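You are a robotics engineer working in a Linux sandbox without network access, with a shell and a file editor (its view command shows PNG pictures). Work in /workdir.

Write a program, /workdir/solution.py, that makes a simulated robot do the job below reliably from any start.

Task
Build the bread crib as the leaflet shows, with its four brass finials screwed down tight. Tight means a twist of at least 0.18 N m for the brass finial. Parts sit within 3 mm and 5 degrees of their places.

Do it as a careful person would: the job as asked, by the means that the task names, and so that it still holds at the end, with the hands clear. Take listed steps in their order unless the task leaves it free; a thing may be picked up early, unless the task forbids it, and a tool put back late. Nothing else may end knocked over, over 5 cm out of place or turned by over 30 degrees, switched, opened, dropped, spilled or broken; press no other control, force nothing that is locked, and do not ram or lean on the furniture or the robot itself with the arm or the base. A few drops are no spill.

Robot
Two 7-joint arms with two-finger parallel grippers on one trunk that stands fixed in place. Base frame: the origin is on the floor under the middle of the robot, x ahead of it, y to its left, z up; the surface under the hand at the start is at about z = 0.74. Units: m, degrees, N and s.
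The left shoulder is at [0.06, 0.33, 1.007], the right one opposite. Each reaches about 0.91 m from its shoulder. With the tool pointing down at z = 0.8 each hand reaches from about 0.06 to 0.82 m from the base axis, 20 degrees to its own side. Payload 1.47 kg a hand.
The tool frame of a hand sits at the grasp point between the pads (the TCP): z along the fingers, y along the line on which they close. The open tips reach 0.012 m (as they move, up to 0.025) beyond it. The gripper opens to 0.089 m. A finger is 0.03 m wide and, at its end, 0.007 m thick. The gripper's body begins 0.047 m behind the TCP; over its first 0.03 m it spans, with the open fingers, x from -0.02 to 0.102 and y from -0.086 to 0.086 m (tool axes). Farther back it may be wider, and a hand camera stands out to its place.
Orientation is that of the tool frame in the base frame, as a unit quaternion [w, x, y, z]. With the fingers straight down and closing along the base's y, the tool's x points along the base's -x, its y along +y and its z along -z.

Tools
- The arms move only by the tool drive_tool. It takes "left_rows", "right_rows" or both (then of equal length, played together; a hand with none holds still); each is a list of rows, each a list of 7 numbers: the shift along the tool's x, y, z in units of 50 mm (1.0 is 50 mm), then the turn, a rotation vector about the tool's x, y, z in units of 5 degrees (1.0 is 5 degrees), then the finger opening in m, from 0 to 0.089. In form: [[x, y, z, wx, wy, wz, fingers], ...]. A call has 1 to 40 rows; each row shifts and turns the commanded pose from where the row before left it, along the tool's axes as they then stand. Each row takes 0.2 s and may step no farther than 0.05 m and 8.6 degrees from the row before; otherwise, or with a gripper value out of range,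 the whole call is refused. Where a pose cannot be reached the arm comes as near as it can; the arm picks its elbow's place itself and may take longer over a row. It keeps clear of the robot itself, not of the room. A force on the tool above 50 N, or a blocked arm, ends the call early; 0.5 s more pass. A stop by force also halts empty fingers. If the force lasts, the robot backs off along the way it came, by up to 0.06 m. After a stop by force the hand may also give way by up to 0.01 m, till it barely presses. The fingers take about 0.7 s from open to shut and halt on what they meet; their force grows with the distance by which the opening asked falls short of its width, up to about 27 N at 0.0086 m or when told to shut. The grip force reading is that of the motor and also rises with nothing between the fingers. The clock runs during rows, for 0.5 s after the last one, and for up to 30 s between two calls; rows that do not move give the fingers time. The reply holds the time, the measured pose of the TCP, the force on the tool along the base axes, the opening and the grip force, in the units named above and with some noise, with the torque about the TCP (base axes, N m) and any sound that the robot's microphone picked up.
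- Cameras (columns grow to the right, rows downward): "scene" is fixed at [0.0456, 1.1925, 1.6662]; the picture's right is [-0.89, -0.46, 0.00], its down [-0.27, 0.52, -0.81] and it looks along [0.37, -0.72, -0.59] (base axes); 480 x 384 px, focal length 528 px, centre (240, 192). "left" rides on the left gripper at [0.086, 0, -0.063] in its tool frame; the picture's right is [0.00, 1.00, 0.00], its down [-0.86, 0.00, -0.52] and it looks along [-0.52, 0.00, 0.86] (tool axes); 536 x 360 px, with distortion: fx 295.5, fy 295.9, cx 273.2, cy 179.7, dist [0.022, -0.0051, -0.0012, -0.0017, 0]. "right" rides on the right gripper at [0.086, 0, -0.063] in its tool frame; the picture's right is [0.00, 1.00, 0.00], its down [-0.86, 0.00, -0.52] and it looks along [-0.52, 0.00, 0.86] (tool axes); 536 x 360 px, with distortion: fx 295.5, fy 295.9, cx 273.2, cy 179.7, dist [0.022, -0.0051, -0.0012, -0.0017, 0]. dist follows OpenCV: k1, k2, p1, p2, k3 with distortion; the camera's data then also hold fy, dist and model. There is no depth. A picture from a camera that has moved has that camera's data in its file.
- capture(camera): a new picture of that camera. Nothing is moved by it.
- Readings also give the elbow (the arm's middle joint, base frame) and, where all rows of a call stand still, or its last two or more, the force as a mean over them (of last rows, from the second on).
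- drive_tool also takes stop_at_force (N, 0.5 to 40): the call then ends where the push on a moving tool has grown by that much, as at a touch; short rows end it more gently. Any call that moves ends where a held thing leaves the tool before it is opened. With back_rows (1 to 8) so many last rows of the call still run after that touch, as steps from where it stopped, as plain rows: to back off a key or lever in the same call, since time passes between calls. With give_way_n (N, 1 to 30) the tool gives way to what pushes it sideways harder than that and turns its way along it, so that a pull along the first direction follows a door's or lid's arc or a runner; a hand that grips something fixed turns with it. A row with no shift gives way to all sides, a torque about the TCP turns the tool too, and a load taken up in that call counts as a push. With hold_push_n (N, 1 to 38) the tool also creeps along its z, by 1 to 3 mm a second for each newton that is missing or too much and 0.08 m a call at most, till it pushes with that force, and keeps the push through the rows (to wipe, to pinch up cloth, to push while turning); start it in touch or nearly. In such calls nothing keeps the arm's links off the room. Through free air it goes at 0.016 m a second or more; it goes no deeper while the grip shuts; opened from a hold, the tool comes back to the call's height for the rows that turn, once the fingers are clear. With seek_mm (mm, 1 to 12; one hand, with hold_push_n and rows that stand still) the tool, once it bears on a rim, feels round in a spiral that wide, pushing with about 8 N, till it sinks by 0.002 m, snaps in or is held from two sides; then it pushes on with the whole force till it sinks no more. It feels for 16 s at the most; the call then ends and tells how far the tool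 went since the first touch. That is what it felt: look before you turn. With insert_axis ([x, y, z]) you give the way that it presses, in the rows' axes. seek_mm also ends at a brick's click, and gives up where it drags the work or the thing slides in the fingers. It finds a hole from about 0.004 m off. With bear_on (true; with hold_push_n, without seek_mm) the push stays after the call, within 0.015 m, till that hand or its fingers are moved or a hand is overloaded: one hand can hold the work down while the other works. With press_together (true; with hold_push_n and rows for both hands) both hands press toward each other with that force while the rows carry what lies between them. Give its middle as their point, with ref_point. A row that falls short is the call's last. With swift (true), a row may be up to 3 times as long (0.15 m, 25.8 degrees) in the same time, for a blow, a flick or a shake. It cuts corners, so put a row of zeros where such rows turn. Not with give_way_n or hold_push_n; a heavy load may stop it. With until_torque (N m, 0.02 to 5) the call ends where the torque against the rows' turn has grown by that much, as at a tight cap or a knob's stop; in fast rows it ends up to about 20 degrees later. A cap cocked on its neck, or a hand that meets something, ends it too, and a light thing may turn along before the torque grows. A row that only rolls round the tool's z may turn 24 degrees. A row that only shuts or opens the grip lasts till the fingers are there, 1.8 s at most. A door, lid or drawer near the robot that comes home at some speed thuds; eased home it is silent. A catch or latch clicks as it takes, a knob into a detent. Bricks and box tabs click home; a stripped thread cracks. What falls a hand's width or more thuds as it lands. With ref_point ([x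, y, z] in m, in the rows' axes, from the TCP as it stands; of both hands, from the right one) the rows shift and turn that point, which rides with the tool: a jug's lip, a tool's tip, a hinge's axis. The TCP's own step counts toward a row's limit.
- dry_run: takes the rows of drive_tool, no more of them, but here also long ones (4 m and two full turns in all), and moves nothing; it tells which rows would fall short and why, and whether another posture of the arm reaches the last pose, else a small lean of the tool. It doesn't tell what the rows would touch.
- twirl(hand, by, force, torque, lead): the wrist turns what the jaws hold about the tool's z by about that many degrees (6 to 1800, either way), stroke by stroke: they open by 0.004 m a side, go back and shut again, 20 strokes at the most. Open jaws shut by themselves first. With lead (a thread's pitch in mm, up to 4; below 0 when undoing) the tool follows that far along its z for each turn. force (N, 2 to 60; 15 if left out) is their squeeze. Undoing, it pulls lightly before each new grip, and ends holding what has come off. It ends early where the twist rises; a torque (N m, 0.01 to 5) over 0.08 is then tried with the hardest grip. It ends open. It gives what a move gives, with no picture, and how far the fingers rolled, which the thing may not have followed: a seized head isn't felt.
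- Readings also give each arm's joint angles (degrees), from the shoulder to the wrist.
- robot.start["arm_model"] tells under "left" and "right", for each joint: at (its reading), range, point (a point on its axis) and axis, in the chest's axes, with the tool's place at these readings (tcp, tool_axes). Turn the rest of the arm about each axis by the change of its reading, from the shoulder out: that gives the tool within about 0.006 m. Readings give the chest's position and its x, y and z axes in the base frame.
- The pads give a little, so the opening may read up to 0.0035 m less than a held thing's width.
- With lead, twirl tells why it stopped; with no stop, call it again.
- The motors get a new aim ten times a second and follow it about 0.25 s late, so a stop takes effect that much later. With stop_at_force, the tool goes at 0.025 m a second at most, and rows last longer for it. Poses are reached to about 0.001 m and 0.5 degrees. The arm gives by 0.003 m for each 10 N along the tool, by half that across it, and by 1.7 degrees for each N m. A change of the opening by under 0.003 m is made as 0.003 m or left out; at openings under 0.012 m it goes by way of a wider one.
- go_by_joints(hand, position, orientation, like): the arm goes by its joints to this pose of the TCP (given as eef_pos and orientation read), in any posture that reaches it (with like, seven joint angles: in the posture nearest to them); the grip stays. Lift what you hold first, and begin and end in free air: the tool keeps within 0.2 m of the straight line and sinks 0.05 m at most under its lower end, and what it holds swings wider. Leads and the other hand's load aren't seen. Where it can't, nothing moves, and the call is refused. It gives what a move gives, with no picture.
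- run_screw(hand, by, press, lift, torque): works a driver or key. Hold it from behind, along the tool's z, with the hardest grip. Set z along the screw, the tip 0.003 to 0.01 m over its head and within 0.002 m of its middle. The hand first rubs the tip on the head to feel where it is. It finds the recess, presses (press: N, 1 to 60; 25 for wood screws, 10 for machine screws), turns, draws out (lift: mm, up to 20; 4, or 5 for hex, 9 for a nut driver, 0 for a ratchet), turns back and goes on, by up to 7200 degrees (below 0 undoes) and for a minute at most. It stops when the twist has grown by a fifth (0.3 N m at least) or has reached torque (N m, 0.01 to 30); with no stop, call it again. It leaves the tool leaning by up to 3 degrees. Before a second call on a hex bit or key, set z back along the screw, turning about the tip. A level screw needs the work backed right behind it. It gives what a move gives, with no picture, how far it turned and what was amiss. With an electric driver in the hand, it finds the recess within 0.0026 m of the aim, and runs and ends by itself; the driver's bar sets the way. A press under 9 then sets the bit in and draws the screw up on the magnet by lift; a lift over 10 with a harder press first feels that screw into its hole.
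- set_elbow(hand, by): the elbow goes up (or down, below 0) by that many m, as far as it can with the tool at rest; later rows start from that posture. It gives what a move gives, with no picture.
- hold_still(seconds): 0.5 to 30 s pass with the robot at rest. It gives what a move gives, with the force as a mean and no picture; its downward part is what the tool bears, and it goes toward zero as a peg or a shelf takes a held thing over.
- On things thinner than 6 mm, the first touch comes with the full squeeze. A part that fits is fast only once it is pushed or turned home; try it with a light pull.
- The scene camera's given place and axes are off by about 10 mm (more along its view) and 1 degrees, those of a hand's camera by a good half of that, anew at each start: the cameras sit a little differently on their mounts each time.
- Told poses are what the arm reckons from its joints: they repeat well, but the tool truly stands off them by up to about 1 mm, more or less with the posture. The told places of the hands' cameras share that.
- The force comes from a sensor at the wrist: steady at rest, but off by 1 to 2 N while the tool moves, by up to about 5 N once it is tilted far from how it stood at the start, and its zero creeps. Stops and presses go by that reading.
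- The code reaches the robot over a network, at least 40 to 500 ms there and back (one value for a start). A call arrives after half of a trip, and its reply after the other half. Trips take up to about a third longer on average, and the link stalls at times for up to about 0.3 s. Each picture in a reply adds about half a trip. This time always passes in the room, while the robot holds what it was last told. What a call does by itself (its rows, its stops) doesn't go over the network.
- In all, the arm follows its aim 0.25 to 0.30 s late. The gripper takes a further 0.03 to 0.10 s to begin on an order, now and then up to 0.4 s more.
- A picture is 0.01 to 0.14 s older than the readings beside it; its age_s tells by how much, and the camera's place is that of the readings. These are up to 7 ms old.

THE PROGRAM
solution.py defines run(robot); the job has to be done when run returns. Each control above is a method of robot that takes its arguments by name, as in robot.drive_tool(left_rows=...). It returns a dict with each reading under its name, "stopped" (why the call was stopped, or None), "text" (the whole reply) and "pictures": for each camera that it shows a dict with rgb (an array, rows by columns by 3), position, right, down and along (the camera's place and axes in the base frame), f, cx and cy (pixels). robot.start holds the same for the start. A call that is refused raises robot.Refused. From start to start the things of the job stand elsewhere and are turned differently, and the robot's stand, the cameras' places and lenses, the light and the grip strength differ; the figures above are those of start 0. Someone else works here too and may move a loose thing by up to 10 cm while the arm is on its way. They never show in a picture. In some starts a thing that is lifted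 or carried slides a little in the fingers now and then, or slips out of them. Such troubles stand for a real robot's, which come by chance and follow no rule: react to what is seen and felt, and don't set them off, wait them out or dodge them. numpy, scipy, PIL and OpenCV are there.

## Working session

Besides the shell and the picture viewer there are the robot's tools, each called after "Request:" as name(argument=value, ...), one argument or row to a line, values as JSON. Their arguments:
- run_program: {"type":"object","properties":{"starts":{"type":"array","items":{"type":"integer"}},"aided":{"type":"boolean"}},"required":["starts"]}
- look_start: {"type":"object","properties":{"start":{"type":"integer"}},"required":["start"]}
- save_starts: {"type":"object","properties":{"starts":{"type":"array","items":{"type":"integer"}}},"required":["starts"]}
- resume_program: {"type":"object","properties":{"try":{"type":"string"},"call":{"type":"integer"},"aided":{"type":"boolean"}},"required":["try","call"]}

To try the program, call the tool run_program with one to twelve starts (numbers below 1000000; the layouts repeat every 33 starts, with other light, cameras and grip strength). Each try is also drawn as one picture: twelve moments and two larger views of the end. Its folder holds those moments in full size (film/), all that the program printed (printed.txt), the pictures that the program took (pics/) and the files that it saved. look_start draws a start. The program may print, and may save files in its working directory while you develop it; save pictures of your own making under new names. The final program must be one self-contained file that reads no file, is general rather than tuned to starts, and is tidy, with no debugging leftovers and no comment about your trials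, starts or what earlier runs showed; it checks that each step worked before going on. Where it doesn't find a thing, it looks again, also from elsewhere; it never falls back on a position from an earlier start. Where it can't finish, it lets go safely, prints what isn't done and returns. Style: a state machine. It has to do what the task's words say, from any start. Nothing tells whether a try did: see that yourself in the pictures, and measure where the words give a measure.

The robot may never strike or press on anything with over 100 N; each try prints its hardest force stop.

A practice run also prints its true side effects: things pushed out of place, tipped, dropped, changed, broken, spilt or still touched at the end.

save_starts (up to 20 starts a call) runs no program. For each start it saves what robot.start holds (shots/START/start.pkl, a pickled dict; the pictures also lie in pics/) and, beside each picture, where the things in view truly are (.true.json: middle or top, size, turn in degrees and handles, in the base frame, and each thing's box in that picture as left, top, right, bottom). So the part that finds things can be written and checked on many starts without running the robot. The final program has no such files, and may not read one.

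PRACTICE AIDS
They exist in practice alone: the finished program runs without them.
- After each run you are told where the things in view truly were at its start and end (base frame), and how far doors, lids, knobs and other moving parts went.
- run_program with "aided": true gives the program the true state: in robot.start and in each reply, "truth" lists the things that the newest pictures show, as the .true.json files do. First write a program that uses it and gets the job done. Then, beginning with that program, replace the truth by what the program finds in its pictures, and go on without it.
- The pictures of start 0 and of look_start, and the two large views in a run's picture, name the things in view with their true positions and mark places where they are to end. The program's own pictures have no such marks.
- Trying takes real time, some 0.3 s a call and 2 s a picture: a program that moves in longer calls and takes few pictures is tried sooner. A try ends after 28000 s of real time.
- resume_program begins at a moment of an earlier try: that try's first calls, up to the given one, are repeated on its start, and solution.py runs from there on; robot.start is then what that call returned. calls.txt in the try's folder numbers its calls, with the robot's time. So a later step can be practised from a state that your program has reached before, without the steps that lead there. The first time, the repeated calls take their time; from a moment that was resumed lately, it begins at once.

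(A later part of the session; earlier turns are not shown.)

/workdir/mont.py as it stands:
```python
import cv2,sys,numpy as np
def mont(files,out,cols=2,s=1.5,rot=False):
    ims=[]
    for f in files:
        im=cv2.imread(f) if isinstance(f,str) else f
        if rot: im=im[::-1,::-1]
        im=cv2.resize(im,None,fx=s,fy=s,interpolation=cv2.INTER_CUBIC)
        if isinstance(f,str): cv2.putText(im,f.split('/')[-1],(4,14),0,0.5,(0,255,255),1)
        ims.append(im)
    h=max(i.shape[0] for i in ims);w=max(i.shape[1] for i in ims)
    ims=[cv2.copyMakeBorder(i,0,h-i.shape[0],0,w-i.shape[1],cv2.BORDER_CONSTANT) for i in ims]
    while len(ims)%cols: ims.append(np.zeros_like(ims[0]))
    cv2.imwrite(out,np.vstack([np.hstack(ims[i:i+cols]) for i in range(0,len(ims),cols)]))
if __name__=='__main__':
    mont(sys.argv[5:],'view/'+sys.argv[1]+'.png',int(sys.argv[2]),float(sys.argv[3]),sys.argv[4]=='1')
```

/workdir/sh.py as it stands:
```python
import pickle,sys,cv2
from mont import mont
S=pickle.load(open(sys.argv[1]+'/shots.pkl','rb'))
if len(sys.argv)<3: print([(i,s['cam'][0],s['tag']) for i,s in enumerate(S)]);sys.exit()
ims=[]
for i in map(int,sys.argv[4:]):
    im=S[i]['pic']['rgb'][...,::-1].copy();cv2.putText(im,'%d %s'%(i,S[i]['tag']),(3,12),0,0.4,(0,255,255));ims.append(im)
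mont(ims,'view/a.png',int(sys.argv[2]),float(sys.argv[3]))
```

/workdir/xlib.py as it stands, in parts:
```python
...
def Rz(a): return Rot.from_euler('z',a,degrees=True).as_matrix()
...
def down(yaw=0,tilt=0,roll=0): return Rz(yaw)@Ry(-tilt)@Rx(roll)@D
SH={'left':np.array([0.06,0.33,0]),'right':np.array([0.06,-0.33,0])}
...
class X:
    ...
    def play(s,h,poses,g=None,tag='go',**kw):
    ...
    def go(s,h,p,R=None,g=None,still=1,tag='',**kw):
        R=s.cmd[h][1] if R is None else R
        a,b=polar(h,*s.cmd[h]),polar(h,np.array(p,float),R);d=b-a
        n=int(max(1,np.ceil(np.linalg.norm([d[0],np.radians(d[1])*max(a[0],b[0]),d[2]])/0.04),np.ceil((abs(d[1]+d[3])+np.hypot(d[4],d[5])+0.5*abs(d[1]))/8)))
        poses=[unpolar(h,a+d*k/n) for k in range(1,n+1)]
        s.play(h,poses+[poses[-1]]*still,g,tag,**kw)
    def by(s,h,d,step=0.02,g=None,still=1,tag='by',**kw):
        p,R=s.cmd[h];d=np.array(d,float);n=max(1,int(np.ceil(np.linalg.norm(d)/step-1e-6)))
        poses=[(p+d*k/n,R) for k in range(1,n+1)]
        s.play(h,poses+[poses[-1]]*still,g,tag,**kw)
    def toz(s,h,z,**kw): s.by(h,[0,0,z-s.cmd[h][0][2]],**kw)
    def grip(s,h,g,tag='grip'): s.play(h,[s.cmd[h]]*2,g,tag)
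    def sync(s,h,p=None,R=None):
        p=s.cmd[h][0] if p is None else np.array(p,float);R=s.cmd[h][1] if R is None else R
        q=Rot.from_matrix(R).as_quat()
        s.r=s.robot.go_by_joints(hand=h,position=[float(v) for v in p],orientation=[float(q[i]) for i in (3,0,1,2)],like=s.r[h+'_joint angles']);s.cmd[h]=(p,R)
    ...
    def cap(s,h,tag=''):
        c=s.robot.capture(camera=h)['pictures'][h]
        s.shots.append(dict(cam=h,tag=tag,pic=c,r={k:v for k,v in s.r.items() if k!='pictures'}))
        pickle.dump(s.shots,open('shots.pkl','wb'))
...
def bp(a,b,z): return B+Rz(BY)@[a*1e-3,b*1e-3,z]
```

View /workdir/view/a.png

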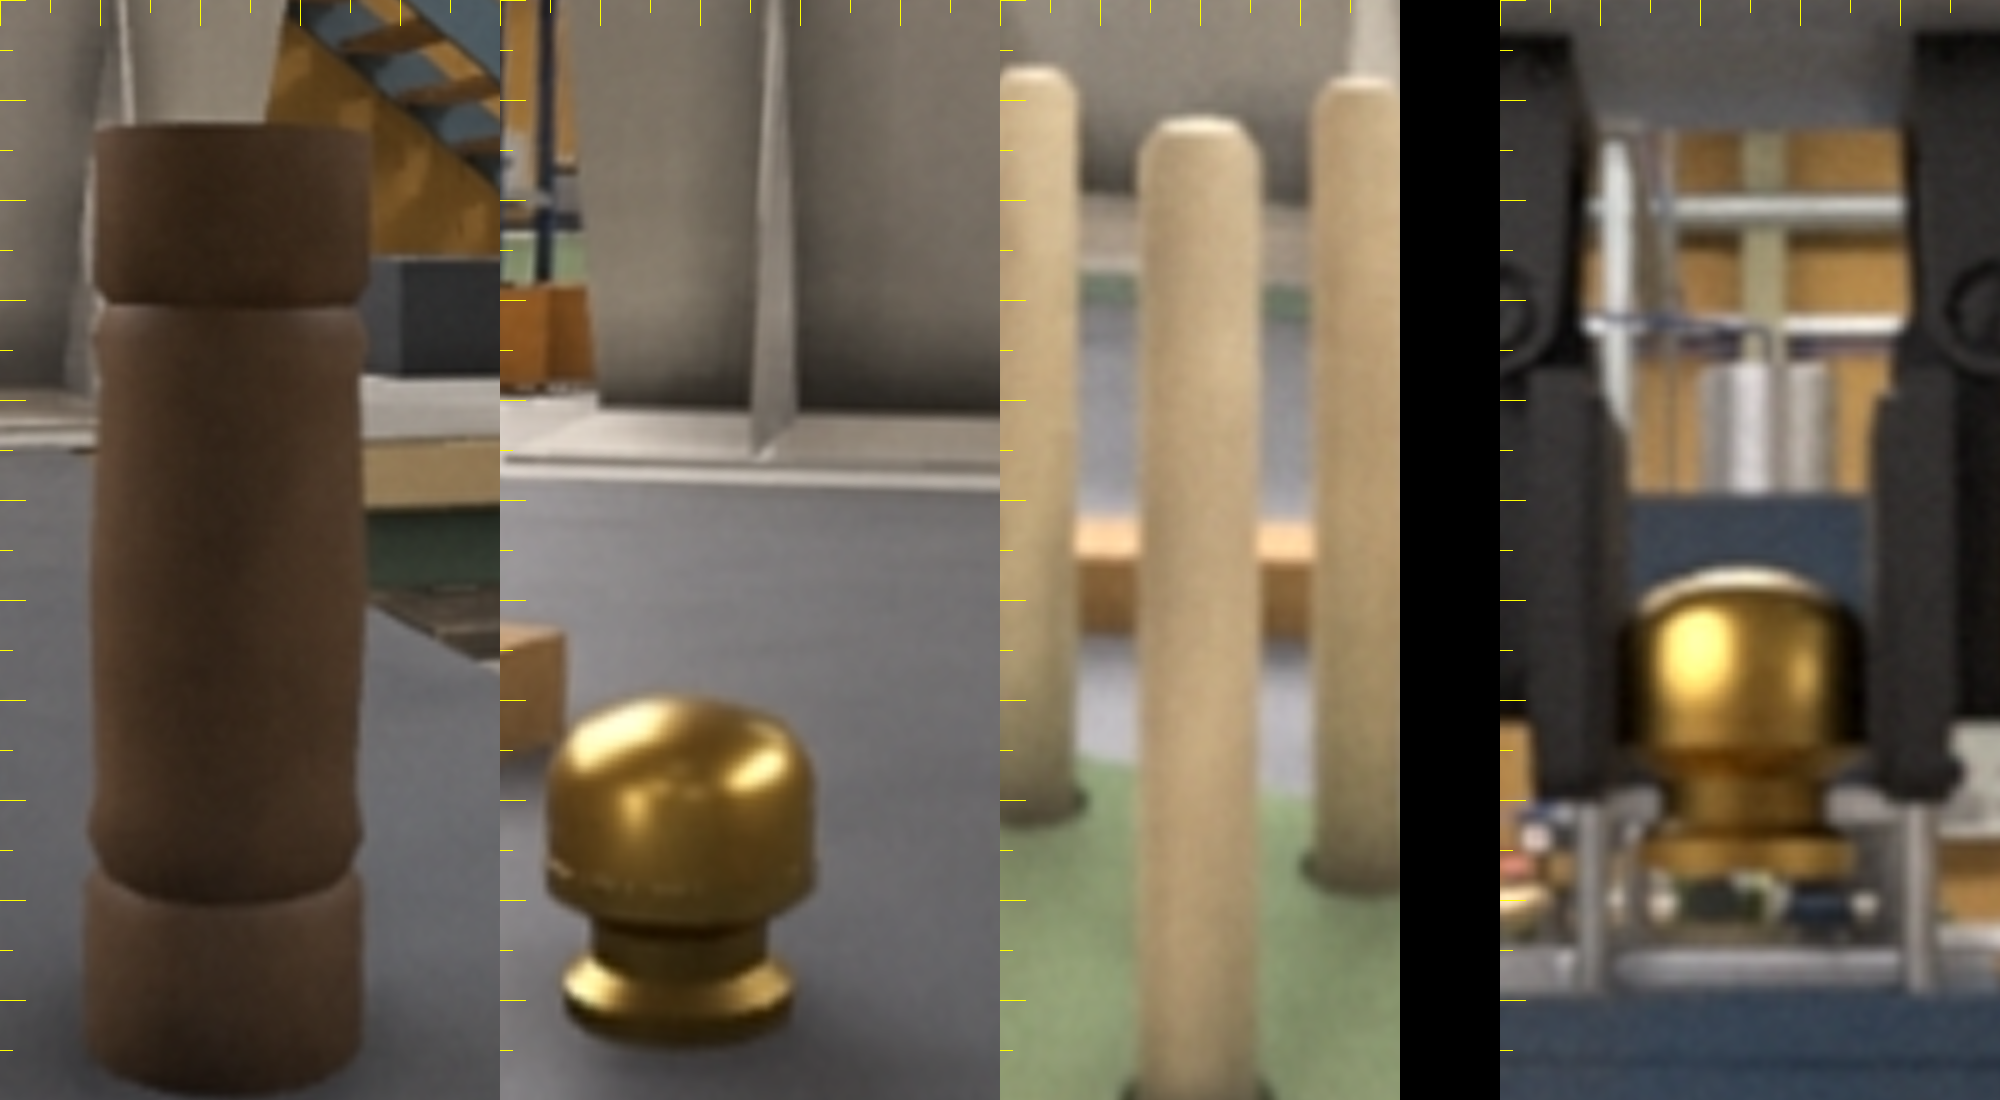

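```bash
cd /workdir && tail -30 runs/006_start0/printed.txt; ls runs/006_start0; cat runs/007_start0/printed.txt | tail -40; python3 sh.py runs/006_start0;  python3 sh.py runs/007_start0; python3 sh.py runs/004_start0; python3 sh.py runs/008_start0
```

```text
in     l 146.2 [0.4952 0.1143 0.8632] e [-0.1  0.  -0.8] [0.2 0.1 0. ] F [0.0, 0.0, 0.0] T [-0.01, -0.02, 0.01] w 0.0116 26.6 
in     l 147.6 [0.4954 0.1141 0.8609] e [ 0.1 -0.2 -0.1] [ 0.2 -0.   0. ] F [0.0, 0.1, 0.1] T [-0.02, -0.01, 0.01] w 0.0116 27.2 
in     l 148.9 [0.4955 0.1136 0.8599] e [ 0.2 -0.7  1.9] [ 0.2  0.1 -0.2] F [-1.3, 0.4, 3.8] T [0.03, 0.06, 0.01] w 0.0116 26.9 
push   l 150.9 [0.4962 0.1129 0.86  ] e [ 0.9 -1.4  2. ] [ 0.1  0.1 -0.2] F [-3.2, 0.7, 11.9] T [0.05, 0.26, 0.01] w 0.0116 26.0 
grip   l 152.6 [0.4958 0.113  0.86  ] e [-0.4  0.1  0. ] [ 0.2  0.1 -0. ] F [0.2, 0.1, 0.0] T [-0.02, 0.0, 0.01] w 0.0296 0.2 
up     l 154.2 [0.4957 0.1141 0.9033] e [-0.5  1.2 -6.7] [-0.3 -0.2  0. ] F [0.1, 0.1, 0.1] T [-0.03, 0.01, 0.0] w 0.0296 0.0 
grip   l 164.9 [0.6158 0.3608 0.86  ] e [-0.2 -0.2  0. ] [-0.2  0.  -0.2] F [0.1, 0.1, 0.2] T [-0.03, 0.0, -0.01] w 0.0116 27.1 
lift   l 166.6 [0.6158 0.3612 0.9   ] e [-0.2  0.2  0. ] [-0.2  0.  -0.2] F [0.1, -0.1, 0.0] T [0.01, 0.01, 0.0] w 0.0116 26.9 
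in     l 177.7 [0.5468 0.1651 0.8609] e [ 0.1 -0.3  5.9] [-0.2  0.  -0.2] F [-0.1, 0.1, 0.0] T [0.0, 0.03, 0.0] w 0.0116 27.4 ["stopped in row 19 (left hand): the force on the tool changed by as much as was asked; the commanded pose now lies on the row's line, as far along as the tool got"]
push   l 179.6 [0.5479 0.1645 0.8609] e [ 1.1 -0.6  0. ] [0. 0. 0.] F [-3.0, 0.8, 11.4] T [0.04, 0.27, 0.01] w 0.0121 27.7 
grip   l 181.4 [0.5481 0.165  0.8609] e [0.2 0.5 0. ] [0.1 0.1 0.2] F [0.1, -0.1, 0.0] T [0.0, 0.0, -0.01] w 0.0296 0.1 
up     l 182.9 [0.5464 0.1657 0.904 ] e [-1.5  1.2 -6.9] [-0.   0.   0.2] F [-0.1, 0.0, 0.0] T [-0.01, -0.03, 0.0] w 0.0296 0.1 
grip   l 193.3 [0.6159 0.4071 0.8598] e [-0.1  0.1 -0.2] [-0.1  0.1  0. ] F [0.0, 0.0, 0.0] T [-0.02, -0.02, -0.01] w 0.0116 26.7 
lift   l 195.1 [0.6159 0.4075 0.9   ] e [-0.1  0.5  0. ] [-0.1  0.1  0. ] F [0.0, 0.0, -0.1] T [-0.01, -0.02, 0.0] w 0.0116 26.7 
in     l 206.9 [0.3902 0.2149 0.8599] e [ 0.1 -0.5  4.9] [-0.1  0.1  0. ] F [-0.4, 0.1, 1.5] T [-0.02, -0.02, 0.0] w 0.0116 26.1 ["stopped in row 20 (left hand): the force on the tool changed by as much as was asked; the commanded pose now lies on the row's line, as far along as the tool got"]
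push   l 208.9 [0.3913 0.2144 0.8598] e [ 1.1 -0.5 -0.1] [-0.2  0.2 -0. ] F [-3.1, 0.3, 11.7] T [0.03, 0.24, 0.0] w 0.0116 26.9 
grip   l 210.6 [0.3917 0.2147 0.8597] e [ 0.4  0.3 -0.1] [ 0.2  0.  -0. ] F [-0.1, 0.1, -0.2] T [-0.02, -0.04, -0.01] w 0.0296 0.1 
up     l 212.1 [0.3895 0.2154 0.9043] e [-1.8  1.  -5.5] [ 0.2  0.  -0. ] F [0.1, 0.1, -0.2] T [-0.02, -0.01, -0.01] w 0.0296 0.0 
grip   l 223.3 [0.6161 0.4527 0.8597] e [ 0.1 -0.3 -0.3] [-0.2  0.   0. ] F [0.0, 0.1, 0.0] T [-0.03, -0.01, -0.01] w 0.0116 26.5 
lift   l 225.1 [0.616  0.4529 0.9001] e [-0.  -0.1  0.1] [-0.2  0.   0. ] F [0.0, 0.1, -0.1] T [-0.02, -0.01, -0.01] w 0.0116 26.9 
in     l 236.9 [0.4421 0.2159 0.8597] e [ 0.1 -0.2  4.7] [-0.1  0.1  0. ] F [0.0, 0.0, -0.3] T [-0.02, -0.01, -0.01] w 0.0116 26.7 ["stopped in row 20 (left hand): the force on the tool changed by as much as was asked; the commanded pose now lies on the row's line, as far along as the tool got"]
push   l 238.9 [0.443  0.215  0.8595] e [ 0.9 -0.9 -0.2] [0. 0. 0.] F [-2.9, 0.5, 11.8] T [0.04, 0.27, 0.0] w 0.0116 26.6 
grip   l 241.1 [0.4423 0.2153 0.8594] e [-0.7  0.3 -0.1] [ 0.1  0.1 -0. ] F [0.1, 0.1, -0.1] T [-0.03, 0.0, -0.01] w 0.0296 0.1 
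up     l 242.6 [0.4419 0.2163 0.9035] e [-1.1  1.3 -6. ] [0. 0. 0.] F [-0.1, 0.1, -0.1] T [-0.03, -0.03, -0.01] w 0.0296 0.0 
grip   l 253.4 [0.6159 0.4989 0.86  ] e [-0.1 -0.1  0. ] [ 0.1 -0.1  0. ] F [-0.1, -0.1, 0.1] T [0.0, -0.04, -0.01] w 0.0116 27.1 
lift   l 255.2 [0.6154 0.4989 0.9002] e [-0.6 -0.1  0.2] [ 0.1 -0.1  0. ] F [0.0, -0.1, -0.4] T [0.0, -0.03, -0.01] w 0.0116 26.8 
in     l 267.0 [0.4943 0.2165 0.8601] e [ 0.3 -0.2  5.1] [0.  0.2 0. ] F [-0.1, 0.0, 0.2] T [0.0, -0.01, -0.01] w 0.0116 26.8 ["stopped in row 20 (left hand): the force on the tool changed by as much as was asked; the commanded pose now lies on the row's line, as far along as the tool got"]
push   l 268.9 [0.4953 0.2163 0.8601] e [ 1.  -0.2  0. ] [-0.1  0.1 -0.2] F [-3.5, 0.3, 12.2] T [0.0, 0.28, -0.01] w 0.0116 27.4 
grip   l 270.7 [0.4957 0.2166 0.86  ] e [ 0.4  0.3 -0.1] [ 0.1 -0.1  0.2] F [0.0, -0.1, -0.3] T [-0.01, -0.02, -0.02] w 0.0296 0.0 
up     l 272.2 [0.494  0.2166 0.9031] e [-1.3  0.3 -7. ] [ 0.  -0.2  0.2] F [0.0, -0.2, -0.1] T [0.0, -0.03, -0.02] w 0.0296 0.0 
calls.txt
film
film.png
pics
printed.txt
shots.pkl
solution.py
grip   r 294.5 [ 0.5871 -0.2062  0.8278] e [ 0.1 -0.2 -0.2] [0.  0.  0.1] F [0.9, -0.2, 0.1] T [0.04, 0.12, 0.0] w 0.026 26.6 
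in     r 309.3 [0.3384 0.2148 0.9498] e [ 0.3  0.  -0.2] [ 0.  -0.3 -0. ] F [0.6, -0.6, -0.3] T [0.09, 0.1, 0.0] w 0.026 26.5 
in     r 311.4 [0.3382 0.2148 0.9194] e [ 0.1  0.  -0.6] [ 0.1 -0.1  0.1] F [0.5, -0.2, -0.3] T [0.03, 0.08, 0.0] w 0.026 26.7 
in     r 314.7 [0.3381 0.2151 0.859 ] e [ 0.   0.3 -1. ] [ 0.1 -0.1 -0. ] F [0.4, -0.6, -0.2] T [0.11, 0.07, 0.0] w 0.026 27.0 
in     r 317.2 [0.3379 0.2151 0.8519] e [-0.2  0.3  9.9] [ 0.  -0.3 -0. ] F [0.1, -0.1, 0.4] T [-0.01, 0.04, 0.0] w 0.026 26.7 ["stopped in row 9 (right hand): the force on the tool changed by as much as was asked; the commanded pose now lies on the row's line, as far along as the tool got"]
grip   r 318.5 [0.3379 0.2151 0.8519] e [0. 0. 0.] [0. 0. 0.] F [0.2, 0.0, -0.2] T [0.0, 0.05, 0.0] w 0.0396 0.0 
up     r 320.2 [0.3385 0.2141 0.9321] e [ 0.6 -1.   0.2] [0.  0.1 0.1] F [0.4, -0.1, -0.2] T [0.01, 0.09, 0.0] w 0.0396 0.1 
grip   r 332.5 [ 0.6315 -0.0021  0.8282] e [-0.5 -0.1  0.2] [0.1 0.1 0.1] F [0.0, -0.3, -0.4] T [0.04, 0.02, -0.01] w 0.0257 27.3 
in     r 346.3 [0.3391 0.1113 0.9495] e [-0.3  0.5 -0.5] [-0.1 -0.   0. ] F [0.5, -0.6, -0.8] T [0.09, 0.09, 0.0] w 0.0257 26.7 
in     r 348.5 [0.3393 0.1108 0.9196] e [-0.1  0.  -0.4] [-0.1 -0.   0. ] F [0.3, -0.3, -0.4] T [0.06, 0.05, 0.0] w 0.0257 26.8 
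in     r 351.8 [0.3393 0.1113 0.8595] e [-0.1  0.5 -0.5] [-0.1 -0.   0. ] F [0.2, -0.4, -0.8] T [0.07, 0.05, -0.01] w 0.0257 27.1 
in     r 354.1 [0.3395 0.1112 0.8519] e [0.1 0.4 9.9] [-0.1 -0.   0. ] F [0.4, -0.4, 0.1] T [0.05, 0.07, 0.0] w 0.0257 26.9 ["stopped in row 8 (right hand): the force on the tool changed by as much as was asked; the commanded pose now lies on the row's line, as far along as the tool got"]
grip   r 355.4 [0.3395 0.1112 0.8519] e [0. 0. 0.] [0. 0. 0.] F [0.2, -0.3, -0.2] T [0.05, 0.05, 0.0] w 0.0396 0.1 
up     r 357.2 [0.339  0.1109 0.932 ] e [-0.5 -0.3  0.1] [0. 0. 0.] F [0.0, -0.4, -0.8] T [0.07, 0.01, 0.0] w 0.0396 0.0 
grip   r 370.4 [ 0.5493 -0.358   0.8283] e [0.3 0.  0.3] [ 0.1 -0.1 -0. ] F [0.3, -0.1, -0.4] T [0.03, 0.04, 0.0] w 0.0257 27.4 
Traceback (most recent call last):
  File "solution.py", line 73, in run
    x.go(h,bp(r[0]+off[0],r[1]+off[1],1.0),down(-135 if r[0]*r[1]>0 else -45));x.toz(h,0.975,tag='');x.sync(h)
                                                                                                     ~~~~~~^^^
  File "solution.py", line 49, in sync
    s.r=s.robot.go_by_joints(hand=h,position=[float(v) for v in p],orientation=[float(q[i]) for i in (3,0,1,2)],like=s.r[h+'_joint angles']);s.cmd[h]=(p,R)
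        ~~~~~~~~~~~~~~~~~~~~^^^^^^^^^^^^^^^^^^^^^^^^^^^^^^^^^^^^^^^^^^^^^^^^^^^^^^^^^^^^^^^^^^^^^^^^^^^^^^^^^^^^^^^^^^^^^^^^^^^^^^^^^^^^^^^^
Refused: it found no way there; nothing moved
[(0, 'l', 'pre'), (1, 'l', 'gripped'), (2, 'l', 'held'), (3, 'l', 'after'), (4, 'l', 'pre'), (5, 'l', 'gripped'), (6, 'l', 'held'), (7, 'l', 'after'), (8, 'l', 'held'), (9, 'l', 'after'), (10, 'l', 'held'), (11, 'l', 'after'), (12, 'l', 'held'), (13, 'l', 'after'), (14, 'l', 'held'), (15, 'l', 'after'), (16, 'l', 'held'), (17, 'l', 'after'), (18, 'l', 'held'), (19, 'l', 'after'), (20, 'l', 'all'), (21, 'l', 'rack')]
[(0, 'r', 'pre'), (1, 'r', 'held'), (2, 'r', 'after'), (3, 'r', 'held'), (4, 'r', 'after')]
[(0, 'l', 'base'), (1, 'l', 'base'), (2, 'l', 'base'), (3, 'l', 'base'), (4, 'l', 'base'), (5, 'l', 'base'), (6, 'l', 'base'), (7, 'l', 'base'), (8, 'l', 'basetop'), (9, 'l', 'baseobl'), (10, 'l', 'basetop'), (11, 'l', 'baseobl'), (12, 'l', 'basetop'), (13, 'l', 'baseobl'), (14, 'l', 'basetop'), (15, 'l', 'rack'), (16, 'l', 'rack'), (17, 'l', 'rack'), (18, 'l', 'rail'), (19, 'l', 'rail'), (20, 'l', 'rails'), (21, 'r', 'post'), (22, 'r', 'post'), (23, 'r', 'post'), (24, 'r', 'post'), (25, 'r', 'post'), (26, 'r', 'fin'), (27, 'r', 'fin'), (28, 'r', 'short')]
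[(0, 'r', 'pre'), (1, 'r', 'pre'), (2, 'r', 'gripped'), (3, 'r', 'held'), (4, 's', ''), (5, 'l', 'under'), (6, 's', ''), (7, 'l', 'under'), (8, 'l', 'gripper'), (9, 'l', 'gripper'), (10, 'l', 'gripper'), (11, 'l', 'gripper'), (12, 'r', 'put')]
```

```bash
cd /workdir && sed -n 60,90p runs/006_start0/solution.py;  sed -n 60,90p runs/007_start0/solution.py; python3 sh.py runs/006_start0 3 1.2 0 1 2 3 20 21; cp view/a.png view/b.png; python3 sh.py runs/007_start0 3 1.2 0 1 2 3 4; python3 mont.py c 1 1 0 view/b.png view/a.png
```

```text
def run(robot):
    x=X(robot);h='left'
    x.go('right',[0.3,-0.55,1.05],down(-90))
    holes=[(-104,0),(-52,-52),(0,-52),(52,-52),(104,0),(-52,52),(0,52),(52,52)]
    sp=[(a,b) for a in (0.564,0.616) for b in (0.361,0.407,0.453,0.499)]
    for k,(hp,s) in enumerate(zip(holes,sp)):
        x.go(h,[*s,1.0],down(90),g=0.032);x.toz(h,0.90,tag='');x.sync(h)
        if k<2: x.cap(h,'pre')
        x.toz(h,0.860,tag='');x.grip(h,0.0)
        if k<2: x.cap(h,'gripped')
        x.by(h,[0,0,0.04],step=0.01,tag='lift');x.toz(h,1.0,tag='')
        off=[(0,0),(0,0),(1.5,0),(0,1.5),(0,0),(0,0),(0,0),(0,0)][k]
        x.go(h,bp(hp[0]+off[0],hp[1]+off[1],1.0),down(90));x.toz(h,0.885,tag='')
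        x.cap(h,'held')
        if k<4:
            for j in range(9):
                x.by(h,[0,0,-0.003],step=0.0015,tag='in',stop_at_force=6)
                if x.r['stopped']: break
        else: x.by(h,[0,0,-0.03],step=0.0015,tag='in',stop_at_force=6)
        x.play(h,[x.cmd[h]]*6,tag='push',hold_push_n=12)
        x.grip(h,0.03);x.by(h,[0,0,0.05],tag='up')
        x.cap(h,'after');x.toz(h,1.0,tag='')
    x.go(h,[0.442,0.2,0.98],down(90),g=0.089);x.cap(h,'all')
    x.go(h,[0.59,0.43,0.92],down(90),g=0.089);x.cap(h,'rack')
def run(robot):
    x=X(robot)
    x.go('left',[0.59,0.43,1.02]);x.go('left',[0.3,0.6,1.05],down(90))
    h='right'
    posts=[(0.587,-0.206),(0.632,-0.002),(0.549,-0.358),(0.622,0.143)]
    rods=[(-104,52),(-104,-52),(104,52),(104,-52)]
    for k,(s,r) in enumerate(zip(posts,rods)):
        yaw=-90 if k<3 else -170
        x.go(h,[*s,1.0],down(yaw),g=0.046);x.toz(h,0.87,tag='');x.sync(h)
        if k<1: x.cap(h,'pre')
        x.toz(h,0.828,tag='');x.grip(h,0.0)
        x.by(h,[0,0,0.04],step=0.01,tag='');x.toz(h,1.0,tag='')
        off=[(0,0),(0,0),(1.5,0),(0,1.5)][k]
        x.go(h,bp(r[0]+off[0],r[1]+off[1],1.0),down(-135 if r[0]*r[1]>0 else -45));x.toz(h,0.975,tag='');x.sync(h)
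        x.cap(h,'held')
        x.by(h,[0,0,-0.025],step=0.0015,tag='in',stop_at_force=5)
        if not x.r['stopped']:
            x.by(h,[0,0,-0.03],step=0.005,tag='in',stop_at_force=5)
            x.by(h,[0,0,-0.06],step=0.005,tag='in',stop_at_force=5)
            x.by(h,[0,0,-0.018],step=0.0015,tag='in',stop_at_force=5)
        x.grip(h,0.04);x.by(h,[0,0,0.08],tag='up');x.sync(h)
        x.cap(h,'after');x.toz(h,1.0,tag='')
    # short rail and finial shown to the other camera
    x.go(h,[0.721,-0.179,0.9],down(-113),g=0.045);x.sync(h);x.cap(h,'pre');x.toz(h,0.768,tag='');x.cap(h,'pre');x.grip(h,0.0);x.cap(h,'gripped')
    x.by(h,[0,0,0.03],step=0.01);x.cap(h,'held');x.toz(h,0.9,tag='');x.go(h,[0.55,-0.2,1.1]);
    x.go(h,[0.5,-0.12,1.1],down(-90,0)@Ry(70),tag='show');x.cap('scene')
    x.go('left',[0.45,0.3,1.1],down(90));x.go('left',[0.5,0.03,1.10],down(-90+360,0)@Ry(0),tag='l')
    x.go('left',[0.5,0.03,1.10],down(-90,50),tag='l');x.cap('left','under');x.cap('scene')
    x.go('left',[0.5,0.0,1.12],down(-90,55),tag='l');x.cap('left','under')
    x.go('left',[0.5,0.03,1.10],down(-90,50),tag='l')
    x.go(h,[0.5,-0.12,1.08],down(-90,0),tag='show');x.cap('left','gripper')
```

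View /workdir/view/c.png

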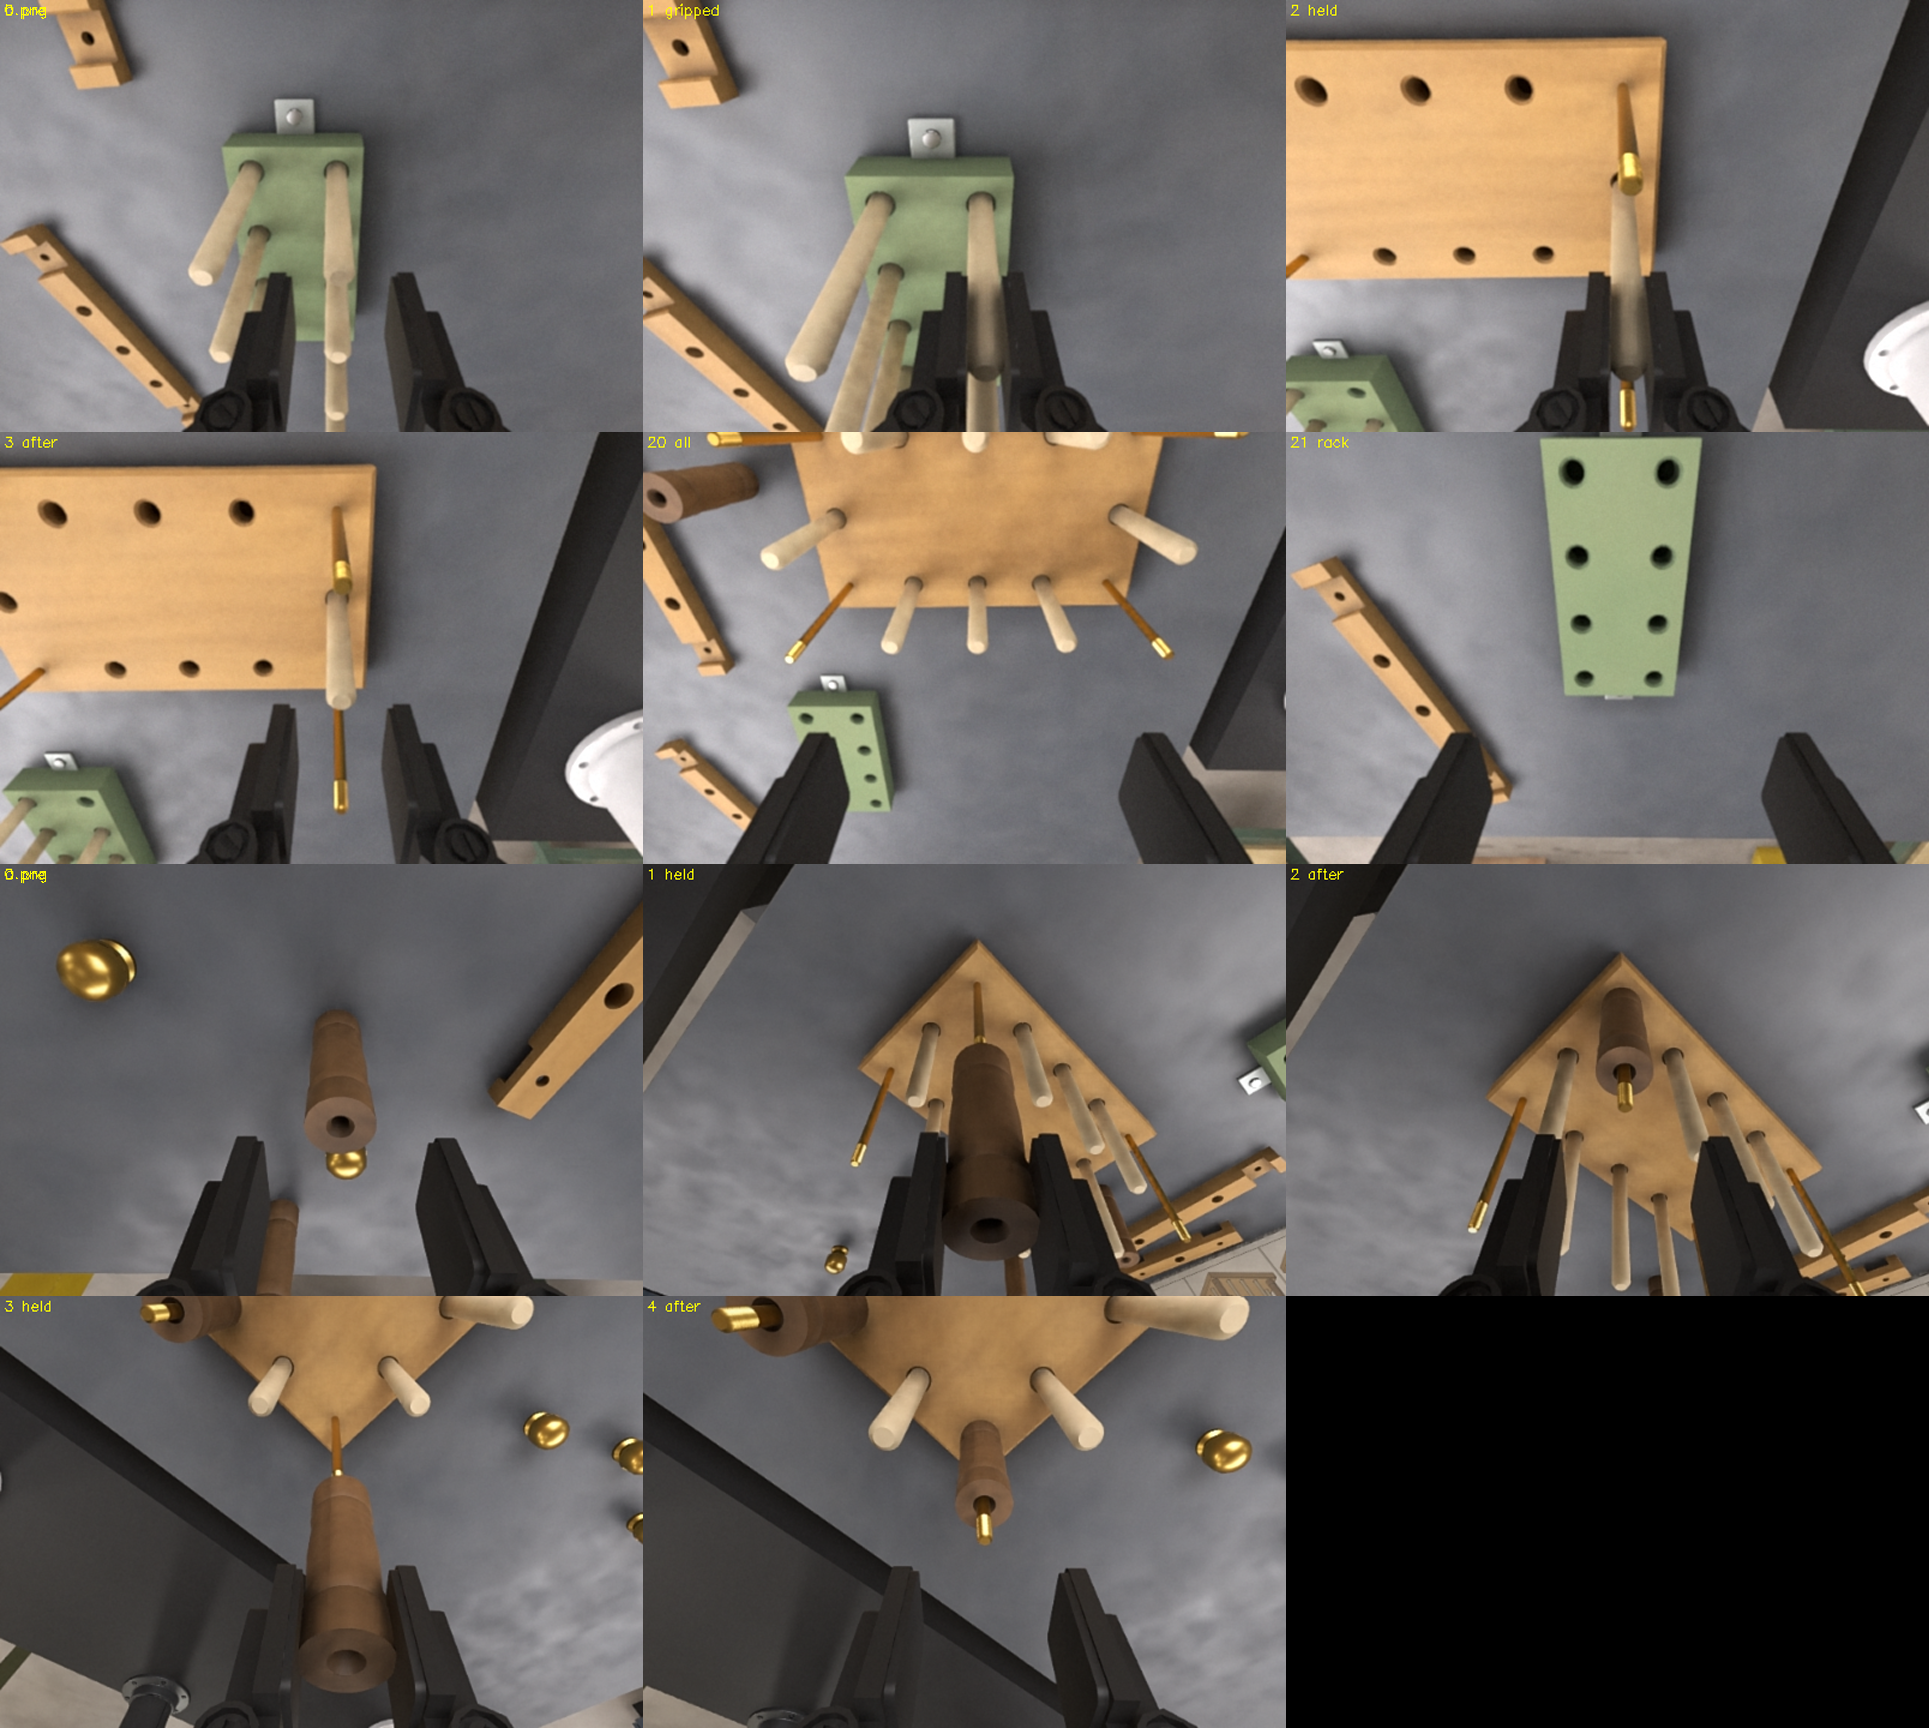

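```bash
cd /workdir && cat > e.py <<'E'
def run(robot):
    x=X(robot)
    x.go('left',[0.59,0.43,1.02])
    def post(h,s,r,y0,y1):
        x.go(h,[*s,1.0],down(y0),g=0.046,tag='');x.toz(h,0.87,tag='');x.sync(h)
        x.toz(h,0.828,tag='');x.grip(h,0.0,tag='');x.toz(h,1.0,tag='')
        x.go(h,bp(*r,1.0),down(y1));x.toz(h,0.972,tag='');x.sync(h)
        x.by(h,[0,0,-0.128],step=0.005,tag='in',stop_at_force=5)
        x.grip(h,0.04,tag='');x.toz(h,1.0,tag='')
    post('left',(0.622,0.143),(104,52),135,135)
    x.go('left',[0.3,0.6,1.05],down(180))
    post('right',(0.587,-0.206),(-104,52),-135,-135)
    post('right',(0.632,-0.002),(-104,-52),-135,-135)
    post('right',(0.549,-0.358),(104,-52),-135,-135)
    x.go('right',[0.3,-0.6,1.05],down(180))
    def rail(h,c,yaw,roll,dst,y1):
        az=np.degrees(np.arctan2(c[1]-SH[h][1],c[0]-SH[h][0]))
        R=down(yaw);ax=R[:,0]*np.sign(R[:,0]@Rz(az)@[0,-1,0]);R=Rot.from_rotvec(ax*roll,degrees=True).as_matrix()@R
        p=np.array([*c,0.748])-R[:,2]*0.020
        x.go(h,SH[h]+Rz(az)@[0.6,0,1.0],down(yaw),g=0.045);x.go(h,p-R[:,2]*0.06,R);x.sync(h);x.cap(h,'pre')
        x.by(h,R[:,2]*0.06,step=0.01);x.cap(h,'at');x.grip(h,0.0);x.cap(h,'gripped');x.by(h,[0,0,0.04],step=0.01);x.cap(h,'held')
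        x.go(h,SH[h]+Rz(az)@[0.64,0,1.0],down(yaw))
        x.go(h,bp(*dst,1.0),down(y1+BY));x.toz(h,0.91,tag='');x.sync(h);x.cap(h,'over')
        for k in range(4):
            x.by(h,[0,0,-0.01],step=0.0015,tag='in',stop_at_force=6)
            if x.r['stopped']: break
        x.cap(h,'in');x.play(h,[x.cmd[h]]*6,tag='push',hold_push_n=15)
        x.grip(h,0.04);x.by(h,[0,0,0.06],tag='');x.sync(h);x.cap(h,'after');x.toz(h,1.0,tag='')
    rail('left',(0.7097,0.187),95,0,(0,52),180)
    rail('left',(0.7537,0.54),109,10,(0,-52),180)
    rail('left',(0.7837,0.153),86,16,(104,0),90)
    x.go('left',[0.3,0.6,1.05],down(180))
    rail('right',(0.7217,-0.179),-113,0,(-104,0),-90)
    x.go('right',[0.3,-0.6,1.05],down(180));x.cap('scene')
E
cat xlib.py e.py > solution.py
```

```text
(no output)
```

Request:
resume_program(
  try="runs/006_start0",
  call=169,
)

```text
start 0: the program ran to its end; ended at 572 s after 157 calls; force stops 0; side effects: none; picture: runs/010_start0/film.png
truly, at the start (base frame, m): crib base middle [0.442, 0.164, 0.807], turned -179.0 degrees; ash spindle middle [0.564, 0.499, 0.804], turned -90.0 degrees; ash spindle middle [0.564, 0.453, 0.804], turned -90.0 degrees; ash spindle middle [0.564, 0.407, 0.804], turned -90.0 degrees; ash spindle middle [0.564, 0.361, 0.804], turned -90.0 degrees; ash spindle middle [0.616, 0.499, 0.804], turned -90.0 degrees; ash spindle middle [0.616, 0.453, 0.804], turned -90.0 degrees; ash spindle middle [0.616, 0.407, 0.804], turned -90.0 degrees; ash spindle middle [0.616, 0.361, 0.804], turned -90.0 degrees; turned post middle [0.587, -0.206, 0.782], turned -158.0 degrees; turned post middle [0.632, -0.002, 0.782], turned 61.0 degrees; turned post middle [0.549, -0.358, 0.782],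 turned -52.0 degrees; turned post middle [0.622, 0.143, 0.782], turned 107.0 degrees; long rail middle [0.753, 0.54, 0.748], turned 109.0 degrees; short rail middle [0.783, 0.153, 0.748], turned 86.0 degrees; long rail middle [0.709, 0.187, 0.748], turned -85.0 degrees
truly, at the end (base frame, m): crib base middle [0.442, 0.164, 0.807], turned -179.0 degrees; ash spindle middle [0.495, 0.113, 0.804], turned -90.0 degrees; ash spindle middle [0.443, 0.112, 0.804], turned -89.0 degrees; ash spindle middle [0.391, 0.111, 0.804], turned -90.0 degrees; ash spindle middle [0.339, 0.163, 0.804], turned -90.0 degrees; ash spindle middle [0.494, 0.216, 0.804], turned -90.0 degrees; ash spindle middle [0.442, 0.216, 0.804], turned -90.0 degrees; ash spindle middle [0.39, 0.215, 0.804], turned -90.0 degrees; ash spindle middle [0.546, 0.165, 0.804], turned -89.0 degrees; turned post middle [0.338, 0.215, 0.806], turned -158.0 degrees; turned post middle [0.339, 0.111, 0.806], turned 61.0 degrees; turned post middle [0.547, 0.113, 0.806], turned -53.0 degrees; turned post middle [0.546, 0.217, 0.806], turned 107.0 degrees; long rail middle [0.444, 0.112, 0.856], turned -179.0 degrees; short rail middle [0.771, 0.154, 0.748], turned 89.0 degrees; long rail middle [0.442, 0.216, 0.856], turned 0.0 degrees
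.05, -0.04, 0.0] w 0.0456 0.9 
grip   l 493.8 [0.7792 0.1526 0.7713] e [ 1.  -0.8  4.1] [-0.1 -0.1  0.1] F [-0.8, -0.1, 4.3] T [-0.02, -0.08, 0.07] w 0.024 27.2 
by     l 496.2 [0.7785 0.1532 0.8068] e [ 0.3 -0.2 -0.4] [-0.   0.1  0.1] F [-0.4, -0.3, -0.7] T [0.01, -0.11, 0.0] w 0.0 19.0 ['stopped in row 5 (left hand): the held thing left the tool; the commanded pose is now the measured one']
in     l 506.0 [0.5467 0.1657 0.9005] e [0.  0.3 0.5] [ 0.  -0.2 -0.1] F [-0.1, -0.3, -0.5] T [0.02, -0.04, 0.0] w 0.0 19.7 
in     l 508.4 [0.5466 0.1652 0.8903] e [-0.1 -0.2  0.3] [ 0.1 -0.1 -0.1] F [0.0, -0.3, -0.4] T [0.03, -0.03, 0.0] w 0.0 19.6 
in     l 510.5 [0.5474 0.1651 0.8866] e [ 0.7 -0.3  6.6] [-0.1 -0.2 -0.1] F [0.0, -0.4, 0.3] T [0.03, -0.02, 0.0] w 0.0 19.4 ["stopped in row 7 (left hand): the force on the tool changed by as much as was asked; the commanded pose now lies on the row's line, as far along as the tool got"]
push   l 512.8 [0.5498 0.1639 0.8865] e [ 2.4 -1.2 -0.1] [ 0.  -0.3  0. ] F [-0.9, -0.2, 14.4] T [0.04, 0.04, 0.0] w 0.0 19.6 
grip   l 514.8 [0.55   0.1638 0.8866] e [ 0.2 -0.1  0.1] [0. 0. 0.] F [-0.1, -0.3, -0.8] T [0.02, -0.03, 0.0] w 0.0399 0.0 
by     r 533.4 [ 0.7214 -0.1795  0.7679] e [-0.3 -0.5 -0.1] [-0.1  0.2 -0.2] F [0.6, 0.0, 0.1] T [0.02, 0.1, 0.01] w 0.0449 0.0 
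grip   r 535.3 [ 0.7215 -0.1795  0.7681] e [-0.2 -0.5  0.1] [-0.1  0.2 -0.2] F [0.3, 0.0, -0.1] T [0.01, 0.07, 0.01] w 0.024 26.7 
by     r 537.5 [ 0.7217 -0.1792  0.8086] e [ 0.  -0.2  0.6] [-0.1  0.1 -0.2] F [0.1, -0.4, -0.5] T [0.07, 0.03, -0.01] w 0.024 27.3 
in     r 549.0 [0.3389 0.1629 0.9002] e [0.2 0.1 0.2] [-0.2 -0.  -0.1] F [0.4, 0.2, -0.3] T [-0.01, 0.07, 0.0] w 0.024 27.1 
in     r 551.4 [0.3388 0.163  0.8902] e [0.1 0.2 0.2] [-0.2 -0.  -0.1] F [0.4, 0.4, -0.5] T [-0.05, 0.07, 0.01] w 0.024 26.9 
in     r 553.7 [0.3386 0.1629 0.8803] e [-0.1  0.1  0.3] [-0.2 -0.  -0.1] F [0.7, 0.1, -0.2] T [0.0, 0.09, 0.0] w 0.024 26.5 
in     r 556.0 [0.339  0.1633 0.876 ] e [0.3 0.5 6. ] [-0.2 -0.  -0.1] F [0.2, -0.1, 0.3] T [-0.05, 0.06, 0.0] w 0.024 26.5 ["stopped in row 8 (right hand): the force on the tool changed by as much as was asked; the commanded pose now lies on the row's line, as far along as the tool got"]
push   r 558.3 [0.3393 0.1637 0.8758] e [ 0.3  0.4 -0.2] [ 0.1 -0.1  0. ] F [-3.8, -7.6, 14.7] T [-0.15, 0.17, -0.02] w 0.024 27.3 
grip   r 560.2 [0.3393 0.1637 0.8759] e [0.  0.  0.1] [0. 0. 0.] F [0.3, 0.2, -0.4] T [-0.02, 0.05, 0.0] w 0.0399 0.0
```

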